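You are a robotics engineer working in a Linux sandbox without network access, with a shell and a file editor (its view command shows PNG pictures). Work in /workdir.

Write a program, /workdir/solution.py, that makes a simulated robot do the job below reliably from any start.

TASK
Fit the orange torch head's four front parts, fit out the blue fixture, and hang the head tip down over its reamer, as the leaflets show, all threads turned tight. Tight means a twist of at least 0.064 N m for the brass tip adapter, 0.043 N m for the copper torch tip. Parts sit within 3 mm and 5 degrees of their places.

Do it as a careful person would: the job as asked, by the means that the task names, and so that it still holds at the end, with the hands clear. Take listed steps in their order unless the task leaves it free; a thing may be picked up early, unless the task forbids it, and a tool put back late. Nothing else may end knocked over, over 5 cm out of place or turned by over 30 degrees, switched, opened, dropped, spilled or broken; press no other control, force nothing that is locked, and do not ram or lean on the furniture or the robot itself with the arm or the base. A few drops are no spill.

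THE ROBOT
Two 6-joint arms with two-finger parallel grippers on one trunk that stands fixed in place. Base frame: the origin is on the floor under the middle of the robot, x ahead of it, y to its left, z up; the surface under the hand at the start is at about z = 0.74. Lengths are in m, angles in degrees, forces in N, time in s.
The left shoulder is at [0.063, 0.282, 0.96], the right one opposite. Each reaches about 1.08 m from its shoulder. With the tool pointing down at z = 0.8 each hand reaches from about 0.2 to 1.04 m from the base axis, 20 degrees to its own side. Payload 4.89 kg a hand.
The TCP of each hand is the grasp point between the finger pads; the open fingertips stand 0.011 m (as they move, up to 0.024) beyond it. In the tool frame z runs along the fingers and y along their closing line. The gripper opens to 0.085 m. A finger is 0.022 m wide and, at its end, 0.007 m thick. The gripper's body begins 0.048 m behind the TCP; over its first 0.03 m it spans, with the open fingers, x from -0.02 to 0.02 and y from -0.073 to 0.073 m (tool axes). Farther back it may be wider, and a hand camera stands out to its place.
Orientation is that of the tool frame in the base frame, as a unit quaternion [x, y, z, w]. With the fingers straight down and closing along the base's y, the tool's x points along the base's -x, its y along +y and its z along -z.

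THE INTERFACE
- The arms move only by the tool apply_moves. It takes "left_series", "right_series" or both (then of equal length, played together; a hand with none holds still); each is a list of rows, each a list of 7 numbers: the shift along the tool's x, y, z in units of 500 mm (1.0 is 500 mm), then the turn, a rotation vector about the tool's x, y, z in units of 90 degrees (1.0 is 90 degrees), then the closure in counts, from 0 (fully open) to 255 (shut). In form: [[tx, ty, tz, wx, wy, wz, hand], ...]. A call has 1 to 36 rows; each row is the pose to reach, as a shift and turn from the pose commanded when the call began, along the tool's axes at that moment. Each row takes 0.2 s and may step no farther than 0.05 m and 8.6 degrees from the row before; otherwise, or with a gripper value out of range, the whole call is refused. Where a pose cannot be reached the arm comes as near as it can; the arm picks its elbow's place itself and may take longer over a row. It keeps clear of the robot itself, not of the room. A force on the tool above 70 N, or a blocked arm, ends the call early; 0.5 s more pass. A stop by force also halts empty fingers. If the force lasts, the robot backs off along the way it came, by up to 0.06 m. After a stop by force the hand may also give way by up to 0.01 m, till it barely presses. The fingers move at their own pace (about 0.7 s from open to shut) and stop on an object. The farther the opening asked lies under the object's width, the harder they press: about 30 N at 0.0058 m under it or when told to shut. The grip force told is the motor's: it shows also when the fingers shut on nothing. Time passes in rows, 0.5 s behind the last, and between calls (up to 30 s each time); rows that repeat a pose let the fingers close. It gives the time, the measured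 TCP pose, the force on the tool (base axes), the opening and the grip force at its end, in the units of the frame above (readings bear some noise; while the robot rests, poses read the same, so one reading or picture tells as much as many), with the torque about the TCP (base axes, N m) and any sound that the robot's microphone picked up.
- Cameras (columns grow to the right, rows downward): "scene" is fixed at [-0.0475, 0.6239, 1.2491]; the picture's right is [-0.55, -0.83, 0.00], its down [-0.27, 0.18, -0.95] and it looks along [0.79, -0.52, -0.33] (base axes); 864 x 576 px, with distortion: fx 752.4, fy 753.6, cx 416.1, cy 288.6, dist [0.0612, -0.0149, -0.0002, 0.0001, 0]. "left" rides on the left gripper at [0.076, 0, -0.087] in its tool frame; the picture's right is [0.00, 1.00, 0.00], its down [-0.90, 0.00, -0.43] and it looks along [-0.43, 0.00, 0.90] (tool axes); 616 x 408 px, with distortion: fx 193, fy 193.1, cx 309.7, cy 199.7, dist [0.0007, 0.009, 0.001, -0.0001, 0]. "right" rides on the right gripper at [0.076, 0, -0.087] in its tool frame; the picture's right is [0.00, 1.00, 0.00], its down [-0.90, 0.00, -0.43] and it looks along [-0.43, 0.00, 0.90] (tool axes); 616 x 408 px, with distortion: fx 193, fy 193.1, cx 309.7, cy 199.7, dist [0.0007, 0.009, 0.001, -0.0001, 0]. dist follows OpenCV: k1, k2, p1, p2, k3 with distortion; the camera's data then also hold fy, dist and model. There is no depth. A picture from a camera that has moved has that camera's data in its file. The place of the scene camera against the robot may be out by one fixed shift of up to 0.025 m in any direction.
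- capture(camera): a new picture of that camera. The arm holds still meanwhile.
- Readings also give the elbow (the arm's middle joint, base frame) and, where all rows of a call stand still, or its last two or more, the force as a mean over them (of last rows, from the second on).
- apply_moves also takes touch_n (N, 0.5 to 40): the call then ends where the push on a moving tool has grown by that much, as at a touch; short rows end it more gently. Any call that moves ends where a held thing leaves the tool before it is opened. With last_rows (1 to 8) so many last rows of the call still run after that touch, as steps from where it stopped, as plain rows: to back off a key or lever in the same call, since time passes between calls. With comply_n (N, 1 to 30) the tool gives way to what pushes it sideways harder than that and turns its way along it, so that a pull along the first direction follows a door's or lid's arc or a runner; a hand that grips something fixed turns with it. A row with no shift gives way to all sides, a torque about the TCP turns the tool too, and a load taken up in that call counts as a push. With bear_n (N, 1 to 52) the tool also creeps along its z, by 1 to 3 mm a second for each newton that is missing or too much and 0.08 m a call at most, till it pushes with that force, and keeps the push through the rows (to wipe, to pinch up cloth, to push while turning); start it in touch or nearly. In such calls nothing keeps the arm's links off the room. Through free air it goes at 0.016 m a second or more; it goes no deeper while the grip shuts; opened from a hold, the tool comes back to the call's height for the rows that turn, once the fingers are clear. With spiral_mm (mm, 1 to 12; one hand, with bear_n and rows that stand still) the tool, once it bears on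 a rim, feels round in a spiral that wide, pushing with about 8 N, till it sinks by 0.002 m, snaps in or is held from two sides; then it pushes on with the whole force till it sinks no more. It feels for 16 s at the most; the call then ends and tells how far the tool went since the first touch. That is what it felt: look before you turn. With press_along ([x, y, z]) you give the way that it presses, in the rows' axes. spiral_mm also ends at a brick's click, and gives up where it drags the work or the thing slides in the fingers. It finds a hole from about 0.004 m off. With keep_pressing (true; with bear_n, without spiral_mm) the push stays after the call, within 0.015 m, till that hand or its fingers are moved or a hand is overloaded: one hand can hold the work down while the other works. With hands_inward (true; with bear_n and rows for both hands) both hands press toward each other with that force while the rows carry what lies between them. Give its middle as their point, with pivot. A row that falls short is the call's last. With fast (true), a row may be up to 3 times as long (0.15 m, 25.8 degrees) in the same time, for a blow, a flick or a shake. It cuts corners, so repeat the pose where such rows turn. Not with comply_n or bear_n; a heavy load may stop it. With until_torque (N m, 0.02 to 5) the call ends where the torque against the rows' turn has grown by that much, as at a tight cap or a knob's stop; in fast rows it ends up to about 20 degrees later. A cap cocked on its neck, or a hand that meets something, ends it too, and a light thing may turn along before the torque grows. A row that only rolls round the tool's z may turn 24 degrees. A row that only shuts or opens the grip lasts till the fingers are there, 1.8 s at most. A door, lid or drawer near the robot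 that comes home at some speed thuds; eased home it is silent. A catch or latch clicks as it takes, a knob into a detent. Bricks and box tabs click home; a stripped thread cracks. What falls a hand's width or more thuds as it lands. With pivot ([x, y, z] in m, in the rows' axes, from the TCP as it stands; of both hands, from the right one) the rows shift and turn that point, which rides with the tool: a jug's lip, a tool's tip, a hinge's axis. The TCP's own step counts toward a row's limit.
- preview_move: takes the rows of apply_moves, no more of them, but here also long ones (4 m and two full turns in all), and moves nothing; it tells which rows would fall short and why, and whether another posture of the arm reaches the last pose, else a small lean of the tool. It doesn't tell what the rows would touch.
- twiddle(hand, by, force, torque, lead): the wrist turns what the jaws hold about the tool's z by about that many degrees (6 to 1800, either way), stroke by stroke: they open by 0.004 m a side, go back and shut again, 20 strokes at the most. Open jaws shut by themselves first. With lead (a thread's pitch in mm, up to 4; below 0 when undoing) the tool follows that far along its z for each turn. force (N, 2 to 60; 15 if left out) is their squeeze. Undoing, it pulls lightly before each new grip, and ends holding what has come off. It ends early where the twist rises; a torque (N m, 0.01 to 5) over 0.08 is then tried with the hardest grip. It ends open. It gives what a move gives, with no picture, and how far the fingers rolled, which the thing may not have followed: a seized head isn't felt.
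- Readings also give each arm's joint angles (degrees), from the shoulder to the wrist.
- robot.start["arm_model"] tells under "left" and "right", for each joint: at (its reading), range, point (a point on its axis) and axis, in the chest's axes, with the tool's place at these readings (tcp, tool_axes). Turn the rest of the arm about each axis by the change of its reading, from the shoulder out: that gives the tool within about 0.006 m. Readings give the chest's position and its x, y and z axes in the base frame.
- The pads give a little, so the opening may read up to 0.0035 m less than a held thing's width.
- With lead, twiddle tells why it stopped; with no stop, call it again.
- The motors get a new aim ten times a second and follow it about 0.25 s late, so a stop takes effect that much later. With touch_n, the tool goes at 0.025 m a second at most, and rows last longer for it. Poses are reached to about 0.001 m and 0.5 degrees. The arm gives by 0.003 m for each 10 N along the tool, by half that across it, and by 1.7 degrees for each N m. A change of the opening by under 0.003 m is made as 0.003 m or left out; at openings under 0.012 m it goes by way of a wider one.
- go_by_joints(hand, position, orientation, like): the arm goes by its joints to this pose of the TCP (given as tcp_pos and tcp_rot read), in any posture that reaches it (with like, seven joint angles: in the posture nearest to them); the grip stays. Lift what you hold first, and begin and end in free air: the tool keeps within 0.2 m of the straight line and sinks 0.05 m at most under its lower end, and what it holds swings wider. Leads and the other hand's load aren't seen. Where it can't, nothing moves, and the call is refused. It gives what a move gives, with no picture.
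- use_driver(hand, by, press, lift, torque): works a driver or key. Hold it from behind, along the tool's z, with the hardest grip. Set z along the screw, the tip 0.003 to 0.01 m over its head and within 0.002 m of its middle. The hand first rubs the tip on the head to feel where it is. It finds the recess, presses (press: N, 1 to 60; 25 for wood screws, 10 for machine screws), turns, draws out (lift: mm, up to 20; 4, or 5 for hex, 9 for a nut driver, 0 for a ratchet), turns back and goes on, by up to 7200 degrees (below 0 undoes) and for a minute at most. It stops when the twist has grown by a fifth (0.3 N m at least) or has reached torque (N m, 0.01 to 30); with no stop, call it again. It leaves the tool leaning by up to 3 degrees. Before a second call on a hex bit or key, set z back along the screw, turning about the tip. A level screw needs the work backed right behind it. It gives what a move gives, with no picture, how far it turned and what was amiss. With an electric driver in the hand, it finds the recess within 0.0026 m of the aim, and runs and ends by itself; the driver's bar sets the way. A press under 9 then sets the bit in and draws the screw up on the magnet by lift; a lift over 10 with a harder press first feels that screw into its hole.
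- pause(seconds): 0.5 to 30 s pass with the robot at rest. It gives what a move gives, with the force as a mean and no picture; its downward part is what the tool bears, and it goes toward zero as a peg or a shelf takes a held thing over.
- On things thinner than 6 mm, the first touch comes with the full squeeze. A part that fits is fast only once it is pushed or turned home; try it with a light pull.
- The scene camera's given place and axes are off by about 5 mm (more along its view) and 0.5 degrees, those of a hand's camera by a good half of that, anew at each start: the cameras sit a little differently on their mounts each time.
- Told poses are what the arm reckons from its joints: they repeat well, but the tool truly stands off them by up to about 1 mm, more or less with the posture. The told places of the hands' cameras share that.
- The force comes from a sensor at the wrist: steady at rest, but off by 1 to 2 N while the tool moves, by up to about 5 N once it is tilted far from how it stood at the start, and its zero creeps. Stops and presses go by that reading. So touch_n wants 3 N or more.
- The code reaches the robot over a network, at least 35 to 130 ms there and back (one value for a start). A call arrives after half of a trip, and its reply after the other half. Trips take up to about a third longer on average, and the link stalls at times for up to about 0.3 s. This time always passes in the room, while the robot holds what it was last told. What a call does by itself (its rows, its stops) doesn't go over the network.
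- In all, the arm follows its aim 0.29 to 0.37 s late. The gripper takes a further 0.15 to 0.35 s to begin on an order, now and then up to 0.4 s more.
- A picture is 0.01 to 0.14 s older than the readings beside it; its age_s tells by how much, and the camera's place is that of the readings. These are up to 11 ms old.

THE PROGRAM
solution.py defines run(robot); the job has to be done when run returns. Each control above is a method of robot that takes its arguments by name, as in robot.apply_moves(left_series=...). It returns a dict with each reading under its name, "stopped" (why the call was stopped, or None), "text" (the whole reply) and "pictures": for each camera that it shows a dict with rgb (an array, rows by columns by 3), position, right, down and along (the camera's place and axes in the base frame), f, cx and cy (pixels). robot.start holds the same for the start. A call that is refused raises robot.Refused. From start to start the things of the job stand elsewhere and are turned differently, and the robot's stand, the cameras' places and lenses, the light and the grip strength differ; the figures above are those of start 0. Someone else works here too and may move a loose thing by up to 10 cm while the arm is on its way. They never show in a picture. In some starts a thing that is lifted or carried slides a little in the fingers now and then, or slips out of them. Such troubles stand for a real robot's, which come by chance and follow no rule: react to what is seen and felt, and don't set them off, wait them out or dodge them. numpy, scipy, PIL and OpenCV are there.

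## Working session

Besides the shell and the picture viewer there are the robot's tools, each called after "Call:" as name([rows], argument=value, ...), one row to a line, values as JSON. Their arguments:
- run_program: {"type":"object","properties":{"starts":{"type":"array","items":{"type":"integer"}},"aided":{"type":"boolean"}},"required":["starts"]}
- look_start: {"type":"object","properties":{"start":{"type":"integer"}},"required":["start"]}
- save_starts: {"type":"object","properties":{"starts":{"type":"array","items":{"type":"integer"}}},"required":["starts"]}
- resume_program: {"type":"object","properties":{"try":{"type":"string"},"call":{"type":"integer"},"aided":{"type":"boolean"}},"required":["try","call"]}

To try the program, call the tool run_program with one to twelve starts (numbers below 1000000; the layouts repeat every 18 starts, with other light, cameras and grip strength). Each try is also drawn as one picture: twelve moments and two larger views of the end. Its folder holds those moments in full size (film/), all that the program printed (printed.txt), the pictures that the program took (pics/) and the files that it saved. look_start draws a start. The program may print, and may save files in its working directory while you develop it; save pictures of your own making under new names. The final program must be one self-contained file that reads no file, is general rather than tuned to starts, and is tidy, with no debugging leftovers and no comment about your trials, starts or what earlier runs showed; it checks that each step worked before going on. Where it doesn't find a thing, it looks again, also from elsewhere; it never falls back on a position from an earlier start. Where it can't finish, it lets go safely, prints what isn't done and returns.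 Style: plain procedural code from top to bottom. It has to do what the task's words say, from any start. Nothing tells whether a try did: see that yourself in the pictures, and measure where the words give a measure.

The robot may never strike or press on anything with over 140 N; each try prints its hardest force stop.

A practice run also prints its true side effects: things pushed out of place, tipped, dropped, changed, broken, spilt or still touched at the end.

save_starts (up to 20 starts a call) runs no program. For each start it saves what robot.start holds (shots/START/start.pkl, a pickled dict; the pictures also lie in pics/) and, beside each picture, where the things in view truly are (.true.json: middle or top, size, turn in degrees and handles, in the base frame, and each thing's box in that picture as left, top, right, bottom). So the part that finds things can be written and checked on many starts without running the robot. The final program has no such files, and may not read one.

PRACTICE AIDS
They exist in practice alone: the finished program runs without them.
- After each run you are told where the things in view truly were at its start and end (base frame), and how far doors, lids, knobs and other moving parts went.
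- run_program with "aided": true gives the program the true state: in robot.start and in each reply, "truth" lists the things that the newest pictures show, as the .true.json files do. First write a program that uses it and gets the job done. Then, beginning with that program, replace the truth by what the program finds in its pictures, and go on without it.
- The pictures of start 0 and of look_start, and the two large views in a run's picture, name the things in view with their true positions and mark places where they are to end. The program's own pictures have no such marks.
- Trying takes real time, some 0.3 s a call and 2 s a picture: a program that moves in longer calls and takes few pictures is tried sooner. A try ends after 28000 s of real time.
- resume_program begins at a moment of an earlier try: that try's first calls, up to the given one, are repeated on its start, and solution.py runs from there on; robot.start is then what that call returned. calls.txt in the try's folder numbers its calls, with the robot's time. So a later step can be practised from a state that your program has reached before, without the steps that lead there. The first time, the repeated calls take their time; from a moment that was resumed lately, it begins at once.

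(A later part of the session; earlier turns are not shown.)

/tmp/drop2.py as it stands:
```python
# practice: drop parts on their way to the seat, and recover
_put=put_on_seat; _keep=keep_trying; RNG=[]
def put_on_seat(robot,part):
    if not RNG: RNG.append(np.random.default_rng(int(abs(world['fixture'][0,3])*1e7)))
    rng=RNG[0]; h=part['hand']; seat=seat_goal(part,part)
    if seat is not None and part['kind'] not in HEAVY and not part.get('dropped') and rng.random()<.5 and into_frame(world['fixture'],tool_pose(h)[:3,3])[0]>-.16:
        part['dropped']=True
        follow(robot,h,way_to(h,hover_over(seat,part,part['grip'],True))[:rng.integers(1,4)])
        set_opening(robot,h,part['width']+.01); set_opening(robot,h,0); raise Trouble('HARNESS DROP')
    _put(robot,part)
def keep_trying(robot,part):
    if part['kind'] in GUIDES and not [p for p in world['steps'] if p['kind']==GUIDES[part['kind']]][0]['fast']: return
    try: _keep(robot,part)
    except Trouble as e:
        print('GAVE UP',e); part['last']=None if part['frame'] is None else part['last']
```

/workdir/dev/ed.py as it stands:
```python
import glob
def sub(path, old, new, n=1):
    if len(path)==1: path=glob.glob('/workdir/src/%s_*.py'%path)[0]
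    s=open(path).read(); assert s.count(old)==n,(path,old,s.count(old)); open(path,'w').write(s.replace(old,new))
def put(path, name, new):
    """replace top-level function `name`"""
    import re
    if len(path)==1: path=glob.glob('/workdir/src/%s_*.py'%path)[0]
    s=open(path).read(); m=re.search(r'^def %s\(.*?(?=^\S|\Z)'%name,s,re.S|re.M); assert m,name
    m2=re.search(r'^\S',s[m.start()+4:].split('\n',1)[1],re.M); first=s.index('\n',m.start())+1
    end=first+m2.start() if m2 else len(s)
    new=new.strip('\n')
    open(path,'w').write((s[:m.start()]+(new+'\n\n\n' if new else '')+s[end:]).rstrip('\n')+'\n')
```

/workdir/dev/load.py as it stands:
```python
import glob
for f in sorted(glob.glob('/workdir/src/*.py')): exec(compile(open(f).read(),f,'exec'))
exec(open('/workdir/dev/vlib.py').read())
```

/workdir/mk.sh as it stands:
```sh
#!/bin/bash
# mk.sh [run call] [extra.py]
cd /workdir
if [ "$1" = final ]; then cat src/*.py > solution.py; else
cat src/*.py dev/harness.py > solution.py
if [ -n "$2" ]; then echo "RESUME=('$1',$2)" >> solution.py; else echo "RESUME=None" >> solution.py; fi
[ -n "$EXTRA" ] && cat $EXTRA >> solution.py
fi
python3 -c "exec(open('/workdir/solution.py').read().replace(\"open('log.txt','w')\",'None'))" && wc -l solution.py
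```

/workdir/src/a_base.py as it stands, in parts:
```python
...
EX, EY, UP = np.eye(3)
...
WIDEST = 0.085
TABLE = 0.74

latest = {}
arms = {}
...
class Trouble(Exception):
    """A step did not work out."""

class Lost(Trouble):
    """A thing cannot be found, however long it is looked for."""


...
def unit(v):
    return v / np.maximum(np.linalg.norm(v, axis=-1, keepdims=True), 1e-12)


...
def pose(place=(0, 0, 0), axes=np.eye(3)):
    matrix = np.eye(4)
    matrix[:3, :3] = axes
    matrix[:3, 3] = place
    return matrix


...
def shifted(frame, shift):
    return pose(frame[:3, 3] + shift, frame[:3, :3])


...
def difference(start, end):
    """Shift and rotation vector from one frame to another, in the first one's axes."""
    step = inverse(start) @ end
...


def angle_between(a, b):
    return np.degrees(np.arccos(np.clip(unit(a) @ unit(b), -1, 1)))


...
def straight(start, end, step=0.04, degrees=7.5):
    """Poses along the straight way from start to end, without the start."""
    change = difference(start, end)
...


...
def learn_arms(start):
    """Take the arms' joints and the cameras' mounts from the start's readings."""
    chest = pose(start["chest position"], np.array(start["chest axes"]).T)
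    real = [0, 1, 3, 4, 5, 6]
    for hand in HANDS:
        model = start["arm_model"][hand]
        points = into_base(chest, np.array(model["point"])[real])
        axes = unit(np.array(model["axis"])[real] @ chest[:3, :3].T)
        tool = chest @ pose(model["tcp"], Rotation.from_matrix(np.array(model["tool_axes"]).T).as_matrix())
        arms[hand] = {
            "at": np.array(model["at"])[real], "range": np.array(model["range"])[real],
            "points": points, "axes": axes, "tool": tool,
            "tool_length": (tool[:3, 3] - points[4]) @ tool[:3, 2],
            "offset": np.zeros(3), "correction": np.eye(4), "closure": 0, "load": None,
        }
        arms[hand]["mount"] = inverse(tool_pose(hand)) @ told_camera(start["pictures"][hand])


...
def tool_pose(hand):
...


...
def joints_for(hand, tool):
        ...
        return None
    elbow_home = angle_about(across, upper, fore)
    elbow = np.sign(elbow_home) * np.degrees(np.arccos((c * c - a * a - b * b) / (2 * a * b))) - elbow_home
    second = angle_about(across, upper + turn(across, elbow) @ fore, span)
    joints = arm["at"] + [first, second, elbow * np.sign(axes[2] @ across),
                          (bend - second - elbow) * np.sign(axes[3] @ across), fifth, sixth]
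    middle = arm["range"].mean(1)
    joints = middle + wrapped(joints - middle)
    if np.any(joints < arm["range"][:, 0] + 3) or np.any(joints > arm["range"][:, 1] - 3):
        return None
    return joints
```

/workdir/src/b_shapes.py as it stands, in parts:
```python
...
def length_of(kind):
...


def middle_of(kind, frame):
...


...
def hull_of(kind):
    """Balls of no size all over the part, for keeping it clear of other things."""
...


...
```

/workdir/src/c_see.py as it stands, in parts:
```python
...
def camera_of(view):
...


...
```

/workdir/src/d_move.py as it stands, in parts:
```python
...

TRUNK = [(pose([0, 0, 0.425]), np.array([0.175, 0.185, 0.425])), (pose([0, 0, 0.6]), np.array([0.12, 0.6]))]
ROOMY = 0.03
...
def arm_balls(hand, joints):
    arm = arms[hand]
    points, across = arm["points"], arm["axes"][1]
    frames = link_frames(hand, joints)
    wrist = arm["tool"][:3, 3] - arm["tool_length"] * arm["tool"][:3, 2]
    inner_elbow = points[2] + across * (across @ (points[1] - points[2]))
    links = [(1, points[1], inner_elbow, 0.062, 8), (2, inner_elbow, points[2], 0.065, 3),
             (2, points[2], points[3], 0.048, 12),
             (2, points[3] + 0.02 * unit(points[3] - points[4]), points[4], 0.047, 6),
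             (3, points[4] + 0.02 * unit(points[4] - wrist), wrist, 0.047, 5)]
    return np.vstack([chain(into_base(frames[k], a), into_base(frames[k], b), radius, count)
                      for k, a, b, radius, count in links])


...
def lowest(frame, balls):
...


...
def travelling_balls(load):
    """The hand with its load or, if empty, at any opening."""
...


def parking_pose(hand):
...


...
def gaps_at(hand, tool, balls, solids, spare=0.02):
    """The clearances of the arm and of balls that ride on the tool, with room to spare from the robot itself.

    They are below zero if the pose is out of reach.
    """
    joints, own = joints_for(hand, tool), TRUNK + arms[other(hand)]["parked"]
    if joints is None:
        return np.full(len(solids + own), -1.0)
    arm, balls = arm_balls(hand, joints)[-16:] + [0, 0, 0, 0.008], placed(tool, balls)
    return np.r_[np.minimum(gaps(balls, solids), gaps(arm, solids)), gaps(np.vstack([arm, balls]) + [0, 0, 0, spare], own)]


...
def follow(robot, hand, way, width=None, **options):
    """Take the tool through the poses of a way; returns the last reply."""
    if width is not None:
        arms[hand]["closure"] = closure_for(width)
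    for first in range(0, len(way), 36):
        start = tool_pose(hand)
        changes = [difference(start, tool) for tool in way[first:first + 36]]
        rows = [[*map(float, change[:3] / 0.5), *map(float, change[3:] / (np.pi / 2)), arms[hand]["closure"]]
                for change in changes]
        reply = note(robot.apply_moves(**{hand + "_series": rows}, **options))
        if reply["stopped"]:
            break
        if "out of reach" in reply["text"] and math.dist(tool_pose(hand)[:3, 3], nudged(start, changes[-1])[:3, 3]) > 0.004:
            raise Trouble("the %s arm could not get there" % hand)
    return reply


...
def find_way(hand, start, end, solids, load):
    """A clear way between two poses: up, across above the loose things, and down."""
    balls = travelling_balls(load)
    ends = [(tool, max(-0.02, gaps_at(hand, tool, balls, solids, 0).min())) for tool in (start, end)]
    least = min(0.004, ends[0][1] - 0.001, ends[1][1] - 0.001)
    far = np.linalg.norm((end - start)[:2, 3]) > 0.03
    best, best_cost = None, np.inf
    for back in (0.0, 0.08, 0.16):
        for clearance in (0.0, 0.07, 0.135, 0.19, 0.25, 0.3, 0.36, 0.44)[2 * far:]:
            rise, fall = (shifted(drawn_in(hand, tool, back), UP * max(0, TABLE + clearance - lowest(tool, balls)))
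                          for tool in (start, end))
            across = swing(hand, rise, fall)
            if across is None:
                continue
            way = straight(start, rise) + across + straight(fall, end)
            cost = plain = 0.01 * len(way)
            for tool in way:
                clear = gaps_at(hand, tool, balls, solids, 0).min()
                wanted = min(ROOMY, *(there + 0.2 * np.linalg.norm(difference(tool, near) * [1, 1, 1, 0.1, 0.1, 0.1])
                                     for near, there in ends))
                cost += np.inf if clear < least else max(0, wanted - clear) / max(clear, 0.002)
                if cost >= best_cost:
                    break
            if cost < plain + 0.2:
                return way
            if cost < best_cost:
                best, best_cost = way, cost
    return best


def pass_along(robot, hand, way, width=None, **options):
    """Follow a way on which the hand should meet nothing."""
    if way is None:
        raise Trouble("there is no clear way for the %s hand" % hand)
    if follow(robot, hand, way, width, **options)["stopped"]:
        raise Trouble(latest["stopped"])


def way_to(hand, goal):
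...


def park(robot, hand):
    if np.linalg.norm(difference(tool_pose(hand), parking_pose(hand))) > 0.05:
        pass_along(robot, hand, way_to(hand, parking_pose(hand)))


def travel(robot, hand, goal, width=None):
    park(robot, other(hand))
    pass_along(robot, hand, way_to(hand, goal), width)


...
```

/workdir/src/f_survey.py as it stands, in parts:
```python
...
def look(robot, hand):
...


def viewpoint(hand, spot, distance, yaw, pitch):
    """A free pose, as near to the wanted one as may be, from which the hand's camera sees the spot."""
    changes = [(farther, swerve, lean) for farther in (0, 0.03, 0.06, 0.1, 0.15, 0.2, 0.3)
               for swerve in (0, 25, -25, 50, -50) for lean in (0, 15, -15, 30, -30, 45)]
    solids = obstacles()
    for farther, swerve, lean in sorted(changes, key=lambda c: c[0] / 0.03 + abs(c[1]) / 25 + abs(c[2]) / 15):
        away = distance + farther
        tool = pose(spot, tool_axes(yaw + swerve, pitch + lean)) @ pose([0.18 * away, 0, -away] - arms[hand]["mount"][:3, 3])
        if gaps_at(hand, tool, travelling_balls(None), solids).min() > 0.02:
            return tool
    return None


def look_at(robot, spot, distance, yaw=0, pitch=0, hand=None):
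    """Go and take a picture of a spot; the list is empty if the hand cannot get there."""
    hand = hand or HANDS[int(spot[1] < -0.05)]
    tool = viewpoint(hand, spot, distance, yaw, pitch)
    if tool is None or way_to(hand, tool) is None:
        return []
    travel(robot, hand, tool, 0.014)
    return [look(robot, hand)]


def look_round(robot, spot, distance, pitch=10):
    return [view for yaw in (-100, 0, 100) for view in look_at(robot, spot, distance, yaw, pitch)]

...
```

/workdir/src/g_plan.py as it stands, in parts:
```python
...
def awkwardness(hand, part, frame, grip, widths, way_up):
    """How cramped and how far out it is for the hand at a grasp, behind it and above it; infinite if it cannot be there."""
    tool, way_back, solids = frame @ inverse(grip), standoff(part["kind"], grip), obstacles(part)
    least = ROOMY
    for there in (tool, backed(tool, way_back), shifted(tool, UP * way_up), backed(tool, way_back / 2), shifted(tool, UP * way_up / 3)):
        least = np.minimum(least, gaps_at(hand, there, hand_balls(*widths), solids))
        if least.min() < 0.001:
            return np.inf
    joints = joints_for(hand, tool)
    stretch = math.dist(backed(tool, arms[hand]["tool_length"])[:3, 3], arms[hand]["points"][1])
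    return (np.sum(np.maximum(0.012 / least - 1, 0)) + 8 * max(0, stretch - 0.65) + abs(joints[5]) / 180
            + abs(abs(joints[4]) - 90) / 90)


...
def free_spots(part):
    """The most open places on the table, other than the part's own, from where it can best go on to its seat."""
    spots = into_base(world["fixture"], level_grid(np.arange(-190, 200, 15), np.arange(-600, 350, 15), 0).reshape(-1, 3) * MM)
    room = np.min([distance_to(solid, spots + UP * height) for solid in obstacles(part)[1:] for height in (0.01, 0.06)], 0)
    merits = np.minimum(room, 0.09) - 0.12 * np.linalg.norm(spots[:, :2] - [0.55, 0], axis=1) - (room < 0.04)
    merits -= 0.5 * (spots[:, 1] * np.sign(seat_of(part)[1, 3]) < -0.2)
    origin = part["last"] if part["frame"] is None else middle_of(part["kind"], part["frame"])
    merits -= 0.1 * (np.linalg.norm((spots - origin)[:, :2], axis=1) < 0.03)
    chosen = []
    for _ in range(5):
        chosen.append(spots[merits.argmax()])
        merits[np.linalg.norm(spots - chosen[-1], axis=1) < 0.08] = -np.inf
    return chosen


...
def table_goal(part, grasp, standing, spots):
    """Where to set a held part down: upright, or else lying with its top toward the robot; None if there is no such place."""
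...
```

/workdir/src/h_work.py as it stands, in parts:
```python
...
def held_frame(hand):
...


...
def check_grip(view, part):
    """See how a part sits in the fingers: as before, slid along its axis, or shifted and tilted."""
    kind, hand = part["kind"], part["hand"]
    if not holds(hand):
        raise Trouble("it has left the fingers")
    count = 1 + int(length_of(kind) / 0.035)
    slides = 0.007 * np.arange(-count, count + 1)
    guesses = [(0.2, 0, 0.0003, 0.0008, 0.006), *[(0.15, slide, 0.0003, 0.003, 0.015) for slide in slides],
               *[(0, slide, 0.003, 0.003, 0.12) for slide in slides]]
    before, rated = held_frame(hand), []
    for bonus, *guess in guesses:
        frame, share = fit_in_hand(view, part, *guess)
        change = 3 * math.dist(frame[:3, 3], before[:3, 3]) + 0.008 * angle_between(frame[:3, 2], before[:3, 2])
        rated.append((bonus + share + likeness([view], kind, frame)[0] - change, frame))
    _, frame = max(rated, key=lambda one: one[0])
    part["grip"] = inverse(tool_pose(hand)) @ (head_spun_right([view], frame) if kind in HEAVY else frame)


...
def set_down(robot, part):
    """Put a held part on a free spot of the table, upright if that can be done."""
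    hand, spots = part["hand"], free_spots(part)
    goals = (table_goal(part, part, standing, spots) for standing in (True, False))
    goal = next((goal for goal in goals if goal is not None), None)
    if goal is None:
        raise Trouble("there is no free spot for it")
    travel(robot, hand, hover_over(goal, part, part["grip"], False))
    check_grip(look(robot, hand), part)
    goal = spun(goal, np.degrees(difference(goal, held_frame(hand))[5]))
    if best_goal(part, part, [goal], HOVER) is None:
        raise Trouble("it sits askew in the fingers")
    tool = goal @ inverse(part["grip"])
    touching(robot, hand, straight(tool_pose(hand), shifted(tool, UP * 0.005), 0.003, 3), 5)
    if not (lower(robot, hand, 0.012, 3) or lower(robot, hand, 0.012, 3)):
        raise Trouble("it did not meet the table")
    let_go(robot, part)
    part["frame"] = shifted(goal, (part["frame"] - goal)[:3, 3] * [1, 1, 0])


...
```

```bash
cd /workdir && cat > /tmp/e1.py <<'EOF'
exec(open('/workdir/dev/ed.py').read())
sub('a','''class Lost(Trouble):''','''class Stuck(Trouble):
    """An arm did not get where it was sent."""


class Lost(Trouble):''')
sub('a','''"closure": 0, "load": None,''','''"closure": 0, "load": None, "shunned": [],''')
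sub('a','''    if np.any(joints < arm["range"][:, 0] + 3) or np.any(joints > arm["range"][:, 1] - 3):''',
 '''    if np.any(joints < arm["range"][:, 0] + 3) or np.any(joints > arm["range"][:, 1] - 3) or abs(joints[4]) > WRIST_FOLD:''')
sub('a','''TABLE = 0.74
''','''WRIST_FOLD = 149
TABLE = 0.74
''')
sub('d','''TRUNK = [(pose([0, 0, 0.425]), np.array([0.175, 0.185, 0.425])), (pose([0, 0, 0.6]), np.array([0.12, 0.6]))]''',
 '''TRUNK = [(pose([0, 0, 0.4]), np.array([0.15, 0.55, 0.4])), (pose([0, 0, 0.6]), np.array([0.12, 0.6]))]''')
sub('d','''             (2, points[2], points[3], 0.048, 12),
''','''             (2, points[2], points[3], 0.054, 12), (2, points[3], points[3], 0.066, 1),
''')
sub('d','arm_balls(hand, joints)[-16:]','arm_balls(hand, joints)[-19:]')
sub('d','''raise Trouble("the %s arm could not get there" % hand)''','''raise Stuck("the %s arm could not get there" % hand)''')
sub('d','''    if follow(robot, hand, way, width, **options)["stopped"]:
        raise Trouble(latest["stopped"])
''','''    stopped = follow(robot, hand, way, width)["stopped"]
    if stopped:
        raise (Trouble if "left the tool" in stopped else Stuck)(stopped)
''')
sub('d','def pass_along(robot, hand, way, width=None, **options):','def pass_along(robot, hand, way, width=None):')
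sub('d','''def park(robot, hand):
    if np.linalg.norm(difference(tool_pose(hand), parking_pose(hand))) > 0.05:
        pass_along(robot, hand, way_to(hand, parking_pose(hand)))
''','''def shunned(hand, tool):
    return any(np.linalg.norm(difference(goal, tool) / np.repeat([0.12, 0.4], 3)) < 1 for goal in arms[hand]["shunned"])


def go_to(robot, hand, goal, width=None):
    """Go to a pose by a clear way; if the arm gets stuck, come back that way and shun the pose."""
    start, way = tool_pose(hand), way_to(hand, goal)
    try:
        pass_along(robot, hand, way, width)
    except Stuck:
        arms[hand]["shunned"].append(goal)
        back = way[:np.argmin([remoteness(tool_pose(hand), tool) for tool in way])][::-1] + [start]
        follow(robot, hand, straight(tool_pose(hand), back[0]) + back[1:])
        raise


def park(robot, hand):
    if np.linalg.norm(difference(tool_pose(hand), parking_pose(hand))) > 0.05:
        go_to(robot, hand, parking_pose(hand))
''')
sub('d','''    pass_along(robot, hand, way_to(hand, goal), width)
''','''    go_to(robot, hand, goal, width)
''')
sub('d','''                wanted = min(ROOMY, *(there + 0.2 * np.linalg.norm(difference(tool, near) * [1, 1, 1, 0.1, 0.1, 0.1])
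                                     for near, there in ends))
''','''                wanted = min(ROOMY, *(there + 0.2 * remoteness(tool, near) for near, there in ends))
''')
sub('a','''def angle_between(a, b):''','''def remoteness(start, end):
    """How far a hand has to move from one pose to another, its turn included."""
    return np.linalg.norm(difference(start, end) * [1, 1, 1, 0.1, 0.1, 0.1])


def angle_between(a, b):''')
sub('f','''        if gaps_at(hand, tool, travelling_balls(None), solids).min() > 0.02:''','''        if gaps_at(hand, tool, travelling_balls(None), solids).min() > 0.02 and not shunned(hand, tool):''')
sub('g','''            + abs(abs(joints[4]) - 90) / 90)''','''            + abs(abs(joints[4]) - 90) / 90 + 20 * shunned(hand, tool))''')
sub('h','''    count = 1 + int(length_of(kind) / 0.035)
    slides = 0.007 * np.arange(-count, count + 1)
    guesses = [(0.2, 0, 0.0003, 0.0008, 0.006), *[(0.15, slide, 0.0003, 0.003, 0.015) for slide in slides],
               *[(0, slide, 0.003, 0.003, 0.12) for slide in slides]]
    before, rated = held_frame(hand), []
''','''    before, rated = held_frame(hand), []
    end_on = abs(before[:3, 2] @ unit(middle_of(kind, before) - camera_of(view)[:3, 3])) > 0.94
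    count, along = (0, 0.0008) if end_on else (1 + int(length_of(kind) / 0.035), 0.003)
    slides = 0.007 * np.arange(-count, count + 1)
    guesses = [(0.2, 0, 0.0003, 0.0008, 0.006), *[(0.15, slide, 0.0003, along, 0.015) for slide in slides],
               *[(0, slide, 0.003, along, 0.12) for slide in slides]]
''')
sub('h','''    goals = (table_goal(part, part, standing, spots) for standing in (True, False))
''','''    goals = (table_goal(part, part, standing, spots + UP * gap) for gap in (0, 0.004, 0.012) for standing in (True, False))
''')
sub('h','''    part["frame"] = shifted(goal, (part["frame"] - goal)[:3, 3] * [1, 1, 0])
''','''    part["frame"] = shifted(goal, np.r_[(part["frame"] - goal)[:2, 3], spots[0, 2] - lowest(goal, hull_of(part["kind"]))])
''')
sub('h','''"""Put a held part on a free spot of the table, upright if that can be done."""''','''"""Put a held part on a free spot of the table, upright if that can be done; at worst the fingertips touch down first."""''')
sub('g','''    return chosen
''','''    return np.array(chosen)
''')
EOF
python3 /tmp/e1.py && grep -n "pass_along(" src/*.py | grep "_n=" ; sed -i "s/print('GAVE UP',e); part\['last'\]=.*/print('GAVE UP',e); part['last']=None if part['frame'] is None and not any(a['load'] is part for a in arms.values()) else part['last']/" /tmp/drop2.py; ./mk.sh; cat dev/layouts.py; cat /tmp/both.sh
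```

```text
2021 solution.py
exec(open('/workdir/dev/load.py').read())
class R: pass
def layout_truth(s):
    T={}
    for f in sorted(glob.glob(f'/workdir/shots/{s}/pics/*.true.json')):
        d=json.load(open(f)); d=d if isinstance(d,list) else d.get('things',d)
        for t in d: T[(t['name'],tuple(t['centre']))]=t
    T=list(T.values())
    if s in RUNS:
        for t in pickle.load(open(f'/workdir/runs/{RUNS[s]}/start.pkl','rb'))[1].values():
            if not any(u['name']==t['name'] and ('reserve' not in t['name'] or math.dist(u['centre'],t['centre'])<.01) for u in T): T.append(t)
    return T
def lying_frame(k,c,yaw,tilt,ground=TABLE):
    Rm=turn(UP,yaw)@turn(EX,tilt); F=pose(np.array(c)-Rm[:,2]*length_of(k)/2,Rm); return shifted(F,UP*(ground-lowest(F,hull_of(k))))
def at(h,T): latest[h+'_tcp_pos']=T[:3,3]; latest[h+'_tcp_rot']=Rotation.from_matrix(T[:3,:3]).as_quat()
def setup(s):
    r=R(); r.start=pickle.load(open(f'/workdir/shots/{s}/start.pkl','rb')); prepare(r)
    c=f'/workdir/shots/{s}/fx.pkl'
    if not os.path.exists(c): pickle.dump(find_fixture([make_view(h,r.start['pictures'][h]) for h in HANDS]),open(c,'wb'))
    fx=pickle.load(open(c,'rb')); fx=pose([np.round((fx[0,3]-.025)/.05)*.05+.025,np.round((fx[1,3]-.035)/.05)*.05+.035,.74]); world['fixture']=fx
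    for t in layout_truth(s):
        if 'leaflet' in t['name']: world['leaflets']+=leaflet_solids(pose([*t['centre'][:2],.74],turn(UP,t['yaw']+90))@pose([-.093,0,0])); continue
        k=KIND[t['name']]; p=next(p for p in world['parts'] if p['kind']==k and p['frame'] is None)
        p['frame']=truth_frame(t) if t['tilt']<10 else lying_frame(k,t['centre'],t['yaw'],t['tilt'])
    world['furniture']=[table_solid(0)]+world['leaflets']+fixture_solids(fx)
    for h in HANDS: at(h,parking_pose(h))
def blockers(part):
    near=[(gaps(placed(part['frame'],hull_of(part['kind']))+[0,0,0,.03],solids_of(o['kind'],o['frame'])).min(),i,o) for i,o in enumerate(world['parts']) if o is not part and o['frame'] is not None and not o['seated']]
    return [o for g,i,o in sorted(near) if g<ROOMY]
def play(p):
    line=''; k=p['kind']
    for n in range(6):
        q=p; g=choose_grasp(p,True)
        if g is None:
            for q in blockers(p):
                g=choose_grasp(q,False)
                if g: line+=' [%s]'%q['kind']; break
        if g is None: line+=' NOGRASP'; break
        q.update(g); h=q['hand']; G=q['grip']; tool=q['frame']@inverse(G); at(other(h),parking_pose(other(h)))
        w1=way_to(h,backed(tool,standoff(q['kind'],G)))
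        lose(q,middle_of(q['kind'],q['frame']))
        goal=seat_goal(q,q) if q['purpose']=='seat' else table_goal(q,q,q['purpose']=='stand',free_spots(q))
        q['frame']=goal; at(h,backed(goal@inverse(G),standoff(q['kind'],G)))
        lean=round(np.degrees(np.arctan2(-G[0,2],-G[2,2]))) if abs(G[1,2])<.5 else 'END'
        line+=' %s%s%s c%.0f%s'%(h[0].upper(),'' if q['purpose']=='seat' else ' '+q['purpose'],lean or '',q['cost'],'' if w1 and way_to(h,parking_pose(h)) else ' NOWAY')
        if q['purpose']=='seat': break
    else: line+=' LOOP'
    p['frame']=seat_of(p); p['seated']=True
    return line
def play_all(s):
    setup(s); line='%d (%s):'%(s,world['fixture'][:2,3])
    for p in world['steps']:
        k=p['kind']; t0=time.time()
        if k=='torch': p['frame']=world['steps'][0]['frame']; world['parts']=world['steps'][5:]
        if p['frame'] is None: line+=' | %s unseen'%k; continue
        if k=='head' and math.dist(p['frame'][:3,3],seat_of(p)[:3,3])<.004: p['seated']=True; continue
        r=play(p); dt=time.time()-t0
        if len(r)>5 or int(r[-1])>5 or dt>15: line+=' | '+k[:6]+r+(' %ds'%dt if dt>15 else '')
    print(line,flush=True)
if __name__=='__main__' and 'layouts' in sys.argv[0]:
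    for s in sys.argv[1:]: play_all(int(s))
export OMP_NUM_THREADS=1; s=$1; shift; (python3 $s 0 "$@" > /tmp/o0 2>&1 & python3 $s 1 "$@" > /tmp/o1 2>&1; wait); cat /tmp/o0 /tmp/o1 | sort -b -k3,3 -s
```

```bash
cd /workdir && cat > /tmp/e2.py <<'EOF'
exec(open('/workdir/dev/ed.py').read())
sub('f','''    travel(robot, hand, tool, 0.014)
    return [look(robot, hand)]
''','''    try:
        travel(robot, hand, tool, 0.014)
    except Stuck:
        return []
    return [look(robot, hand)]
''')
EOF
python3 /tmp/e2.py; ./mk.sh; export OMP_NUM_THREADS=1; (python3 dev/layouts.py 0 1 2 3 4 5 6 7 8 > /tmp/o0 2>&1 & python3 dev/layouts.py 9 10 11 12 13 14 15 16 17 > /tmp/o1 2>&1; wait); cat /tmp/o0 /tmp/o1
```

```text
2024 solution.py
0 ([0.775 0.185]): | torch L-75 c9
1 ([0.675 0.135]): | head L55 c10 | torch L-75 c9
2 ([0.725 0.035]): | tip L layEND c11 L stand45 c8 L c1 | reamer L lay120 c17 R stand-45 c8 L c1 | flask R stand20 c2 R c1 | torch L-75 c9
3 ([0.725 0.135]): | spatte R stand-20 c4 L c0 | torch L-75 c9
4 ([0.575 0.135]): | head L45 c3 | adapte L stand45 c8 L c0 | torch L-75 c8
5 ([0.675 0.085]): | head L45 c5 | tip L stand-30 c10 L c0 | torch L-75 c9
6 ([0.625 0.235]): | head L55 c10 | nozzle L stand20 c1 L c0 | torch L-75 c8
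7 ([0.625 0.135]): | reamer R stand-45 c11 L c0 | torch L-75 c8
8 ([0.425 0.185]): | head L38 c2 | torch L-75 c8
9 ([0.775 0.135]): | rest R stand30 c3 L c0 | torch L-75 c9
10 ([0.675 0.235]): | torch L-75 c8
11 ([0.725 0.185]): | head L55 c6 | diffus L stand20 c5 L c1 | nozzle L stand-75 c8 L c0 | rest R c5 26s | torch L-75 c9
12 ([0.775 0.135]): | adapte R stand-30 c6 L c1 | reamer L lay90 c11 L stand60 c9 L c1 | torch L-75 c9
13 ([0.675 0.235]): | head L lay90 c12 L45 c4 | torch L-75 c8
14 ([0.775 0.135]): | adapte L stand45 c7 L c1 | tip L stand-30 c11 L c1 | reamer L lay90 c11 R stand-45 c8 L c1 | torch L-75 c9
15 ([0.625 0.035]): | tip L lay-90 c14 L stand-45 c8 L c0 | torch L-75 c9
16 ([0.725 0.085]): | torch L-75 c9
17 ([0.725 0.135]): | torch L-75 c9
```

```bash
cd /workdir && bash /tmp/both.sh dev/mc.py 'range(100,160)' > /dev/null; cat /tmp/o0 /tmp/o1 | wc -l; grep -E 'NOGRASP|LOOP|NOWAY|Error' /tmp/o0 /tmp/o1; EXTRA=/tmp/drop2.py ./mk.sh
```

```text
60
/tmp/o0:110 L2 flask t90 top0 [ 329. -188.] az-135  NOGRASP 2s
2039 solution.py
```

Call:
run_program(starts=[25,28,30,21,22,29,31,32], aided=true)

```text
start 25: the program ran to its end; ended at 1283 s after 500 calls; force stops 0; side effects: ts rest was dropped, not set down; ts spare2 was dropped, not set down; ts nozzle was dropped, not set down; picture: runs/021_start25/film.png
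truly, at the start (base frame, m): reamer middle [0.697, 0.23, 0.752], turned 21.0 degrees; head rest middle [0.545, -0.33, 0.8], turned 79.0 degrees; small oil flask middle [0.455, -0.358, 0.786], turned -136.0 degrees; yellow spatter cup middle [0.647, -0.262, 0.757], turned 151.0 degrees; silver reserve nozzle middle [0.789, -0.04, 0.776], turned 81.0 degrees; silver reserve nozzle middle [0.731, -0.296, 0.776], turned 114.0 degrees; silver reserve nozzle middle [0.637, -0.445, 0.776], turned 121.0 degrees; orange torch head middle [0.625, 0.135, 0.853], turned -90.0 degrees; brass spray cup middle [0.432, -0.082, 0.753], turned -24.0 degrees; brass tip adapter middle [0.812, 0.207, 0.756], turned 97.0 degrees; white gas diffuser middle [0.502, 0.054, 0.751], turned -140.0 degrees; copper torch tip middle [0.68, 0.325, 0.766], turned -90.0 degrees; copper torch nozzle middle [0.513, 0.249, 0.776], turned -80.0 degrees; fixture leaflet middle [0.927, -0.323, 0.873], turned -98.0 degrees; torch head leaflet middle [0.96, 0.33, 0.873], turned -89.0 degrees
truly, at the end (base frame, m): reamer middle [0.65, 0.015, 0.832], turned -57.0 degrees; head rest middle [0.65, 0.015, 0.87], turned 99.0 degrees; small oil flask middle [0.672, -0.15, 0.802], turned -121.0 degrees; yellow spatter cup middle [0.581, -0.151, 0.773], turned 90.0 degrees; silver reserve nozzle middle [0.565, -0.012, 0.792], turned 112.0 degrees; silver reserve nozzle middle [0.565, 0.045, 0.792], turned 143.0 degrees; silver reserve nozzle middle [0.564, -0.069, 0.792], turned 167.0 degrees; orange torch head middle [0.65, 0.014, 1.005], turned -118.0 degrees; brass spray cup middle [0.65, -0.062, 0.823], turned 22.0 degrees; copper torch nozzle middle [0.65, 0.014, 0.894], turned -152.0 degrees
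adapter: HARNESS DROP #58
nozzle: HARNESS DROP #154
rest: HARNESS DROP #284
spatter cup: HARNESS DROP #374
reserve: HARNESS DROP #444
All done. #500

start 28: the program ran to its end; ended at 1298 s after 505 calls; force stops 0; side effects: none; picture: runs/021_start28/film.png
truly, at the start (base frame, m): reamer middle [0.735, 0.336, 0.759], turned -141.0 degrees; head rest middle [0.528, -0.229, 0.8], turned 93.0 degrees; small oil flask middle [0.848, 0.09, 0.786], turned 2.0 degrees; yellow spatter cup middle [0.589, -0.406, 0.757], turned 109.0 degrees; silver reserve nozzle middle [0.544, -0.059, 0.776], turned 99.0 degrees; silver reserve nozzle middle [0.79, -0.125, 0.776], turned 107.0 degrees; silver reserve nozzle middle [0.521, -0.429, 0.776], turned -6.0 degrees; orange torch head middle [0.675, 0.235, 0.853], turned -90.0 degrees; brass spray cup middle [0.656, -0.159, 0.753], turned 90.0 degrees; brass tip adapter middle [0.58, 0.334, 0.756], turned -83.0 degrees; white gas diffuser middle [0.561, 0.52, 0.751], turned -137.0 degrees; copper torch tip middle [0.73, 0.425, 0.766], turned -90.0 degrees; copper torch nozzle middle [0.805, 0.297, 0.776], turned -146.0 degrees; torch head leaflet middle [0.978, 0.452, 0.873], turned -98.0 degrees; fixture leaflet middle [0.975, -0.16, 0.873], turned -89.0 degrees
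truly, at the end (base frame, m): reamer middle [0.7, 0.115, 0.832], turned 40.0 degrees; head rest middle [0.7, 0.115, 0.87], turned 123.0 degrees; small oil flask middle [0.722, -0.05, 0.802], turned 2.0 degrees; yellow spatter cup middle [0.632, -0.052, 0.773], turned 90.0 degrees; silver reserve nozzle middle [0.615, 0.145, 0.792], turned -96.0 degrees; silver reserve nozzle middle [0.615, 0.087, 0.792], turned 137.0 degrees; silver reserve nozzle middle [0.615, 0.03, 0.792], turned 39.0 degrees; orange torch head middle [0.7, 0.114, 1.005], turned -88.0 degrees; brass spray cup middle [0.7, 0.038, 0.823], turned 177.0 degrees; copper torch nozzle middle [0.7, 0.114, 0.894], turned -20.0 degrees
diffuser: HARNESS DROP #78
tip: HARNESS DROP #124
reamer: HARNESS DROP #219
spray cup: HARNESS DROP #313
reserve: HARNESS DROP #407
All done. #505

start 30: the program ran to its end; ended at 1649 s after 650 calls; force stops 0; side effects: ts spare1 on the floor; picture: runs/021_start30/film.png
truly, at the start (base frame, m): reamer middle [0.821, 0.227, 0.752], turned 24.0 degrees; head rest middle [0.568, -0.106, 0.8], turned -55.0 degrees; small oil flask middle [0.828, -0.344, 0.786], turned 178.0 degrees; yellow spatter cup middle [0.617, -0.428, 0.757], turned 172.0 degrees; silver reserve nozzle middle [0.756, -0.293, 0.776], turned 147.0 degrees; silver reserve nozzle middle [0.666, -0.018, 0.776], turned 146.0 degrees; silver reserve nozzle middle [0.577, -0.234, 0.776], turned 54.0 degrees; orange torch head middle [0.775, 0.135, 0.853], turned -90.0 degrees; brass spray cup middle [0.698, -0.426, 0.753], turned -70.0 degrees; brass tip adapter middle [0.96, 0.05, 0.756], turned 154.0 degrees; white gas diffuser middle [0.891, 0.216, 0.751], turned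 105.0 degrees; copper torch tip middle [0.809, 0.36, 0.754], turned 18.0 degrees; copper torch nozzle middle [0.608, 0.188, 0.776], turned 166.0 degrees
truly, at the end (base frame, m): reamer middle [0.8, 0.016, 0.832], turned -139.0 degrees; head rest middle [0.8, 0.015, 0.87], turned -70.0 degrees; small oil flask middle [0.823, -0.15, 0.802], turned -53.0 degrees; yellow spatter cup middle [0.733, -0.151, 0.773], turned 90.0 degrees; silver reserve nozzle middle [0.715, -0.012, 0.792], turned 162.0 degrees; silver reserve nozzle middle [0.266, -0.092, 0.014], turned -38.0 degrees; silver reserve nozzle middle [0.715, -0.069, 0.792], turned 98.0 degrees; orange torch head middle [0.801, 0.015, 1.005], turned 2.0 degrees; brass spray cup middle [0.8, -0.062, 0.823], turned -31.0 degrees; copper torch nozzle middle [0.801, 0.015, 0.894], turned 14.0 degrees
diffuser: HARNESS DROP #104
tip: HARNESS DROP #150
spray cup: HARNESS DROP #269
flask: stopped in row 5 (right hand): the held thing left the tool; the commanded pose is now the measured one #312
spatter cup: HARNESS DROP #352
spatter cup: stopped in row 7 (right hand): the held thing left the tool; the commanded pose is now the measur #373
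reserve: HARNESS DROP #473
GAVE UP the reserve is nowhere to be seen #595
Not done: reserve #650

start 21: the program ran to its end; ended at 2309 s after 901 calls; force stops 0; side effects: ts spare2 on the floor; picture: runs/021_start21/film.png
truly, at the start (base frame, m): reamer middle [0.771, 0.205, 0.759], turned 35.0 degrees; head rest middle [0.839, -0.211, 0.8], turned 33.0 degrees; small oil flask middle [0.607, -0.33, 0.786], turned 158.0 degrees; yellow spatter cup middle [0.921, 0.0, 0.757], turned 121.0 degrees; silver reserve nozzle middle [0.541, -0.08, 0.776], turned -103.0 degrees; silver reserve nozzle middle [0.622, -0.466, 0.776], turned 150.0 degrees; silver reserve nozzle middle [0.703, -0.382, 0.776], turned 71.0 degrees; orange torch head middle [0.725, 0.135, 0.853], turned -90.0 degrees; brass spray cup middle [0.607, -0.097, 0.753], turned -26.0 degrees; brass tip adapter middle [0.762, 0.402, 0.756], turned -123.0 degrees; white gas diffuser middle [0.653, 0.269, 0.751], turned 61.0 degrees; copper torch tip middle [0.78, 0.325, 0.766], turned -90.0 degrees; copper torch nozzle middle [0.59, 0.344, 0.776], turned 45.0 degrees
truly, at the end (base frame, m): reamer middle [0.75, 0.015, 0.832], turned 71.0 degrees; head rest middle [0.751, 0.015, 0.87], turned 63.0 degrees; small oil flask middle [0.772, -0.15, 0.802], turned 172.0 degrees; yellow spatter cup middle [0.682, -0.152, 0.773], turned 90.0 degrees; silver reserve nozzle middle [0.664, -0.069, 0.792], turned -152.0 degrees; silver reserve nozzle middle [0.664, -0.012, 0.792], turned -175.0 degrees; silver reserve nozzle middle [0.65, -0.326, 0.014], turned 100.0 degrees; orange torch head middle [0.751, 0.014, 1.005], turned -13.0 degrees; brass spray cup middle [0.564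, -0.072, 0.753], turned 54.0 degrees; copper torch nozzle middle [0.751, 0.014, 0.894], turned -60.0 degrees
diffuser: HARNESS DROP #91
tip: HARNESS DROP #139
tip: the fingers did not close on it #173
tip: the fingers did not close on it #192
tip: stopped in row 24 (left hand): the held thing left the tool; the commanded pose is now the measured one #212
reamer: stopped in row 7 (left hand): the held thing left the tool; the commanded pose is now the measured one #302
reamer: stopped in row 6 (left hand): the held thing left the tool; the commanded pose is now the measured one #323
spray cup: HARNESS DROP #416
spray cup: it is no longer where it was #432
spray cup: it is no longer where it was #446
spray cup: it is no longer where it was #460
spray cup: it is no longer where it was #474
spray cup: it is no longer where it was #488
spray cup: it is no longer where it was #502
spray cup: it is no longer where it was #516
spray cup: it is no longer where it was #530
spray cup: it is no longer where it was #544
GAVE UP the spray cup could not be fitted #544
flask: HARNESS DROP #554
reserve: HARNESS DROP #666
reserve: stopped in row 5 (right hand): the held thing left the tool; the commanded pose is now the measured o #687
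reserve: stopped in row 23 (right hand): the held thing left the tool; the commanded pose is now the measured  #711
GAVE UP the reserve is nowhere to be seen #824
reserve: HARNESS DROP #835
Not done: spray cup, reserve #901

start 22: the program ran to its end; ended at 1846 s after 786 calls; force stops 7, the hardest at 86 N; side effects: none; picture: runs/021_start22/film.png
truly, at the start (base frame, m): reamer middle [0.736, 0.17, 0.759], turned 121.0 degrees; head rest middle [0.692, -0.02, 0.8], turned -121.0 degrees; small oil flask middle [0.443, -0.07, 0.786], turned 172.0 degrees; yellow spatter cup middle [0.469, -0.304, 0.757], turned 91.0 degrees; silver reserve nozzle middle [0.615, -0.382, 0.776], turned 2.0 degrees; silver reserve nozzle middle [0.565, -0.348, 0.776], turned 2.0 degrees; silver reserve nozzle middle [0.698, -0.29, 0.776], turned -133.0 degrees; orange torch head middle [0.478, 0.287, 0.766], turned 39.0 degrees; brass spray cup middle [0.474, -0.224, 0.753], turned -166.0 degrees; brass tip adapter middle [0.443, 0.328, 0.746], turned 105.0 degrees; white gas diffuser middle [0.424, 0.025, 0.751], turned -92.0 degrees; copper torch tip middle [0.63, 0.325, 0.766], turned -90.0 degrees; copper torch nozzle middle [0.724, 0.229, 0.776], turned 54.0 degrees; torch head leaflet middle [0.876, 0.341, 0.873], turned -92.0 degrees; fixture leaflet middle [0.864, -0.34, 0.873], turned -94.0 degrees
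truly, at the end (base frame, m): reamer middle [0.6, 0.015, 0.832], turned 91.0 degrees; head rest middle [0.6, 0.015, 0.87], turned -152.0 degrees; small oil flask middle [0.622, -0.15, 0.802], turned 135.0 degrees; yellow spatter cup middle [0.532, -0.152, 0.773], turned 90.0 degrees; silver reserve nozzle middle [0.515, 0.044, 0.792], turned 34.0 degrees; silver reserve nozzle middle [0.515, -0.069, 0.792], turned -49.0 degrees; silver reserve nozzle middle [0.515, -0.012, 0.792], turned -88.0 degrees; orange torch head middle [0.599, 0.014, 1.005], turned -72.0 degrees; brass spray cup middle [0.6, -0.062, 0.823], turned 90.0 degrees; copper torch nozzle middle [0.599, 0.014, 0.894], turned 116.0 degrees
head: stopped in row 27 (left hand): the held thing left the tool; the commanded pose is now the measured one #68
head: stopped in row 16 (left hand): the force on the tool passed its limit at 86 N (the readings are from aft #72
head: stopped in row 32 (left hand): the force on the tool passed its limit at 70 N (the readings are from aft #76
head: stopped in row 1 (left hand): the force on the tool passed its limit at 79 N (the readings are from afte #82
head: stopped in row 27 (left hand): the force on the tool passed its limit at 81 N (the readings are from aft #86
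head: stopped in row 26 (left hand): the force on the tool passed its limit at 72 N (the readings are from aft #90
head: stopped in row 16 (left hand): the force on the tool passed its limit at 76 N (the readings are from aft #94
head: stopped in row 16 (left hand): the force on the tool passed its limit at 72 N (the readings are from aft #98
head: it is no longer where it was #108
nozzle: HARNESS DROP #285
rest: HARNESS DROP #350
spray cup: stopped in row 6 (right hand): the held thing left the tool; the commanded pose is now the measured #390
spray cup: it would not go onto its seat #564
flask: HARNESS DROP #606
reserve: HARNESS DROP #666
reserve: HARNESS DROP #724
All done. #786

start 29: the program ran to its end; ended at 1492 s after 621 calls; force stops 0; side effects: none; picture: runs/021_start29/film.png
truly, at the start (base frame, m): reamer middle [0.78, 0.325, 0.763], turned -90.0 degrees; head rest middle [0.836, -0.027, 0.8], turned 98.0 degrees; small oil flask middle [0.794, -0.288, 0.786], turned 144.0 degrees; yellow spatter cup middle [0.648, -0.405, 0.757], turned -131.0 degrees; silver reserve nozzle middle [0.847, -0.166, 0.776], turned 165.0 degrees; silver reserve nozzle middle [0.639, -0.191, 0.776], turned -124.0 degrees; silver reserve nozzle middle [0.585, -0.216, 0.776], turned -20.0 degrees; orange torch head middle [0.714, 0.39, 0.766], turned 136.0 degrees; brass spray cup middle [0.714, -0.23, 0.753], turned -113.0 degrees; brass tip adapter middle [0.589, 0.408, 0.756], turned 147.0 degrees; white gas diffuser middle [0.899, 0.042, 0.751], turned -7.0 degrees; copper torch tip middle [0.78, 0.375, 0.766], turned -90.0 degrees; copper torch nozzle middle [0.66, 0.453, 0.753], turned 37.0 degrees
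truly, at the end (base frame, m): reamer middle [0.75, 0.065, 0.832], turned 73.0 degrees; head rest middle [0.75, 0.065, 0.87], turned 113.0 degrees; small oil flask middle [0.772, -0.1, 0.802], turned 159.0 degrees; yellow spatter cup middle [0.682, -0.102, 0.773], turned 90.0 degrees; silver reserve nozzle middle [0.665, -0.019, 0.792], turned -165.0 degrees; silver reserve nozzle middle [0.665, 0.038, 0.792], turned -49.0 degrees; silver reserve nozzle middle [0.665, 0.095, 0.792], turned -20.0 degrees; orange torch head middle [0.751, 0.065, 1.005], turned -132.0 degrees; brass spray cup middle [0.75, -0.012, 0.823], turned -65.0 degrees; copper torch tip middle [0.805, 0.286, 0.745], turned 119.0 degrees; copper torch nozzle middle [0.751, 0.065, 0.894], turned 1.0 degrees
adapter: HARNESS DROP #80
tip: HARNESS DROP #171
tip: the fingers met something #190
tip: the fingers met something #210
tip: the fingers met something #228
tip: the fingers met something #246
tip: the fingers met something #267
tip: the fingers met something #288
tip: the fingers met something #309
tip: the fingers met something #327
tip: the fingers met something #345
GAVE UP the tip could not be fitted #345
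reamer: HARNESS DROP #395
spatter cup: HARNESS DROP #510
Not done: tip #621

start 31: the program ran to its end; ended at 1580 s after 668 calls; force stops 0; side effects: ts spray on the floor; picture: runs/021_start31/film.png
truly, at the start (base frame, m): reamer middle [0.731, 0.375, 0.763], turned -92.0 degrees; head rest middle [0.642, -0.176, 0.8], turned -29.0 degrees; small oil flask middle [0.778, -0.31, 0.786], turned -88.0 degrees; yellow spatter cup middle [0.749, -0.148, 0.757], turned -138.0 degrees; silver reserve nozzle middle [0.473, -0.187, 0.776], turned 12.0 degrees; silver reserve nozzle middle [0.487, -0.056, 0.776], turned -50.0 degrees; silver reserve nozzle middle [0.817, -0.248, 0.776], turned 129.0 degrees; orange torch head middle [0.533, 0.443, 0.766], turned 170.0 degrees; brass spray cup middle [0.621, -0.378, 0.753], turned -64.0 degrees; brass tip adapter middle [0.616, 0.296, 0.756], turned 85.0 degrees; white gas diffuser middle [0.499, 0.153, 0.751], turned -137.0 degrees; copper torch tip middle [0.73, 0.425, 0.766], turned -90.0 degrees; copper torch nozzle middle [0.493, 0.443, 0.776], turned 65.0 degrees
truly, at the end (base frame, m): reamer middle [0.7, 0.115, 0.832], turned -114.0 degrees; head rest middle [0.7, 0.115, 0.87], turned -13.0 degrees; small oil flask middle [0.722, -0.05, 0.802], turned -64.0 degrees; yellow spatter cup middle [0.631, -0.052, 0.773], turned -90.0 degrees; silver reserve nozzle middle [0.615, 0.088, 0.792], turned 64.0 degrees; silver reserve nozzle middle [0.615, 0.145, 0.792], turned -61.0 degrees; silver reserve nozzle middle [0.615, 0.031, 0.792], turned 174.0 degrees; orange torch head middle [0.699, 0.115, 1.005], turned 152.0 degrees; brass spray cup middle [0.27, -0.088, 0.013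], turned -106.0 degrees; copper torch tip middle [0.701, 0.416, 0.745], turned 134.0 degrees; copper torch nozzle middle [0.699, 0.115, 0.894], turned 145.0 degrees
tip: HARNESS DROP #149
tip: the fingers did not close on it #171
tip: the fingers did not close on it #190
tip: the fingers did not close on it #209
tip: the fingers did not close on it #229
tip: the fingers did not close on it #248
tip: the fingers did not close on it #267
tip: the fingers did not close on it #286
tip: the fingers did not close on it #305
tip: the fingers did not close on it #324
GAVE UP the tip could not be fitted #324
reamer: HARNESS DROP #359
spray cup: HARNESS DROP #421
spray cup: stopped in row 33 (right hand): the held thing left the tool; the commanded pose is now the measure #443
GAVE UP the spray cup is nowhere to be seen #500
flask: HARNESS DROP #513
reserve: stopped in row 10 (left hand): the held thing left the tool; the commanded pose is now the measured o #592
Not done: tip, spray cup #668

start 32: the program ran to its end; ended at 1065 s after 402 calls; force stops 0; side effects: none; picture: runs/021_start32/film.png
truly, at the start (base frame, m): reamer middle [0.773, 0.278, 0.753], turned 63.0 degrees; head rest middle [0.696, -0.351, 0.8], turned 82.0 degrees; small oil flask middle [0.79, -0.365, 0.786], turned 41.0 degrees; yellow spatter cup middle [0.65, -0.465, 0.757], turned -169.0 degrees; silver reserve nozzle middle [0.58, -0.181, 0.776], turned -159.0 degrees; silver reserve nozzle middle [0.877, -0.44, 0.776], turned 106.0 degrees; silver reserve nozzle middle [0.639, -0.026, 0.776], turned -177.0 degrees; orange torch head middle [0.775, 0.135, 0.853], turned -90.0 degrees; brass spray cup middle [0.907, -0.146, 0.753], turned 65.0 degrees; brass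 tip adapter middle [1.002, 0.051, 0.756], turned -4.0 degrees; white gas diffuser middle [0.567, 0.286, 0.751], turned -103.0 degrees; copper torch tip middle [0.825, 0.363, 0.754], turned -81.0 degrees; copper torch nozzle middle [0.737, 0.404, 0.776], turned 59.0 degrees
truly, at the end (base frame, m): reamer middle [0.8, 0.015, 0.832], turned -139.0 degrees; head rest middle [0.8, 0.015, 0.87], turned 97.0 degrees; small oil flask middle [0.822, -0.15, 0.802], turned 56.0 degrees; yellow spatter cup middle [0.732, -0.152, 0.773], turned 90.0 degrees; silver reserve nozzle middle [0.715, 0.044, 0.792], turned -175.0 degrees; silver reserve nozzle middle [0.715, -0.069, 0.792], turned 166.0 degrees; silver reserve nozzle middle [0.715, -0.012, 0.792], turned -127.0 degrees; orange torch head middle [0.8, 0.014, 1.005], turned 3.0 degrees; brass spray cup middle [0.8, -0.062, 0.823], turned 94.0 degrees; copper torch nozzle middle [0.8, 0.014, 0.894], turned -164.0 degrees
reserve: HARNESS DROP #307
reserve: HARNESS DROP #352
All done. #402
```

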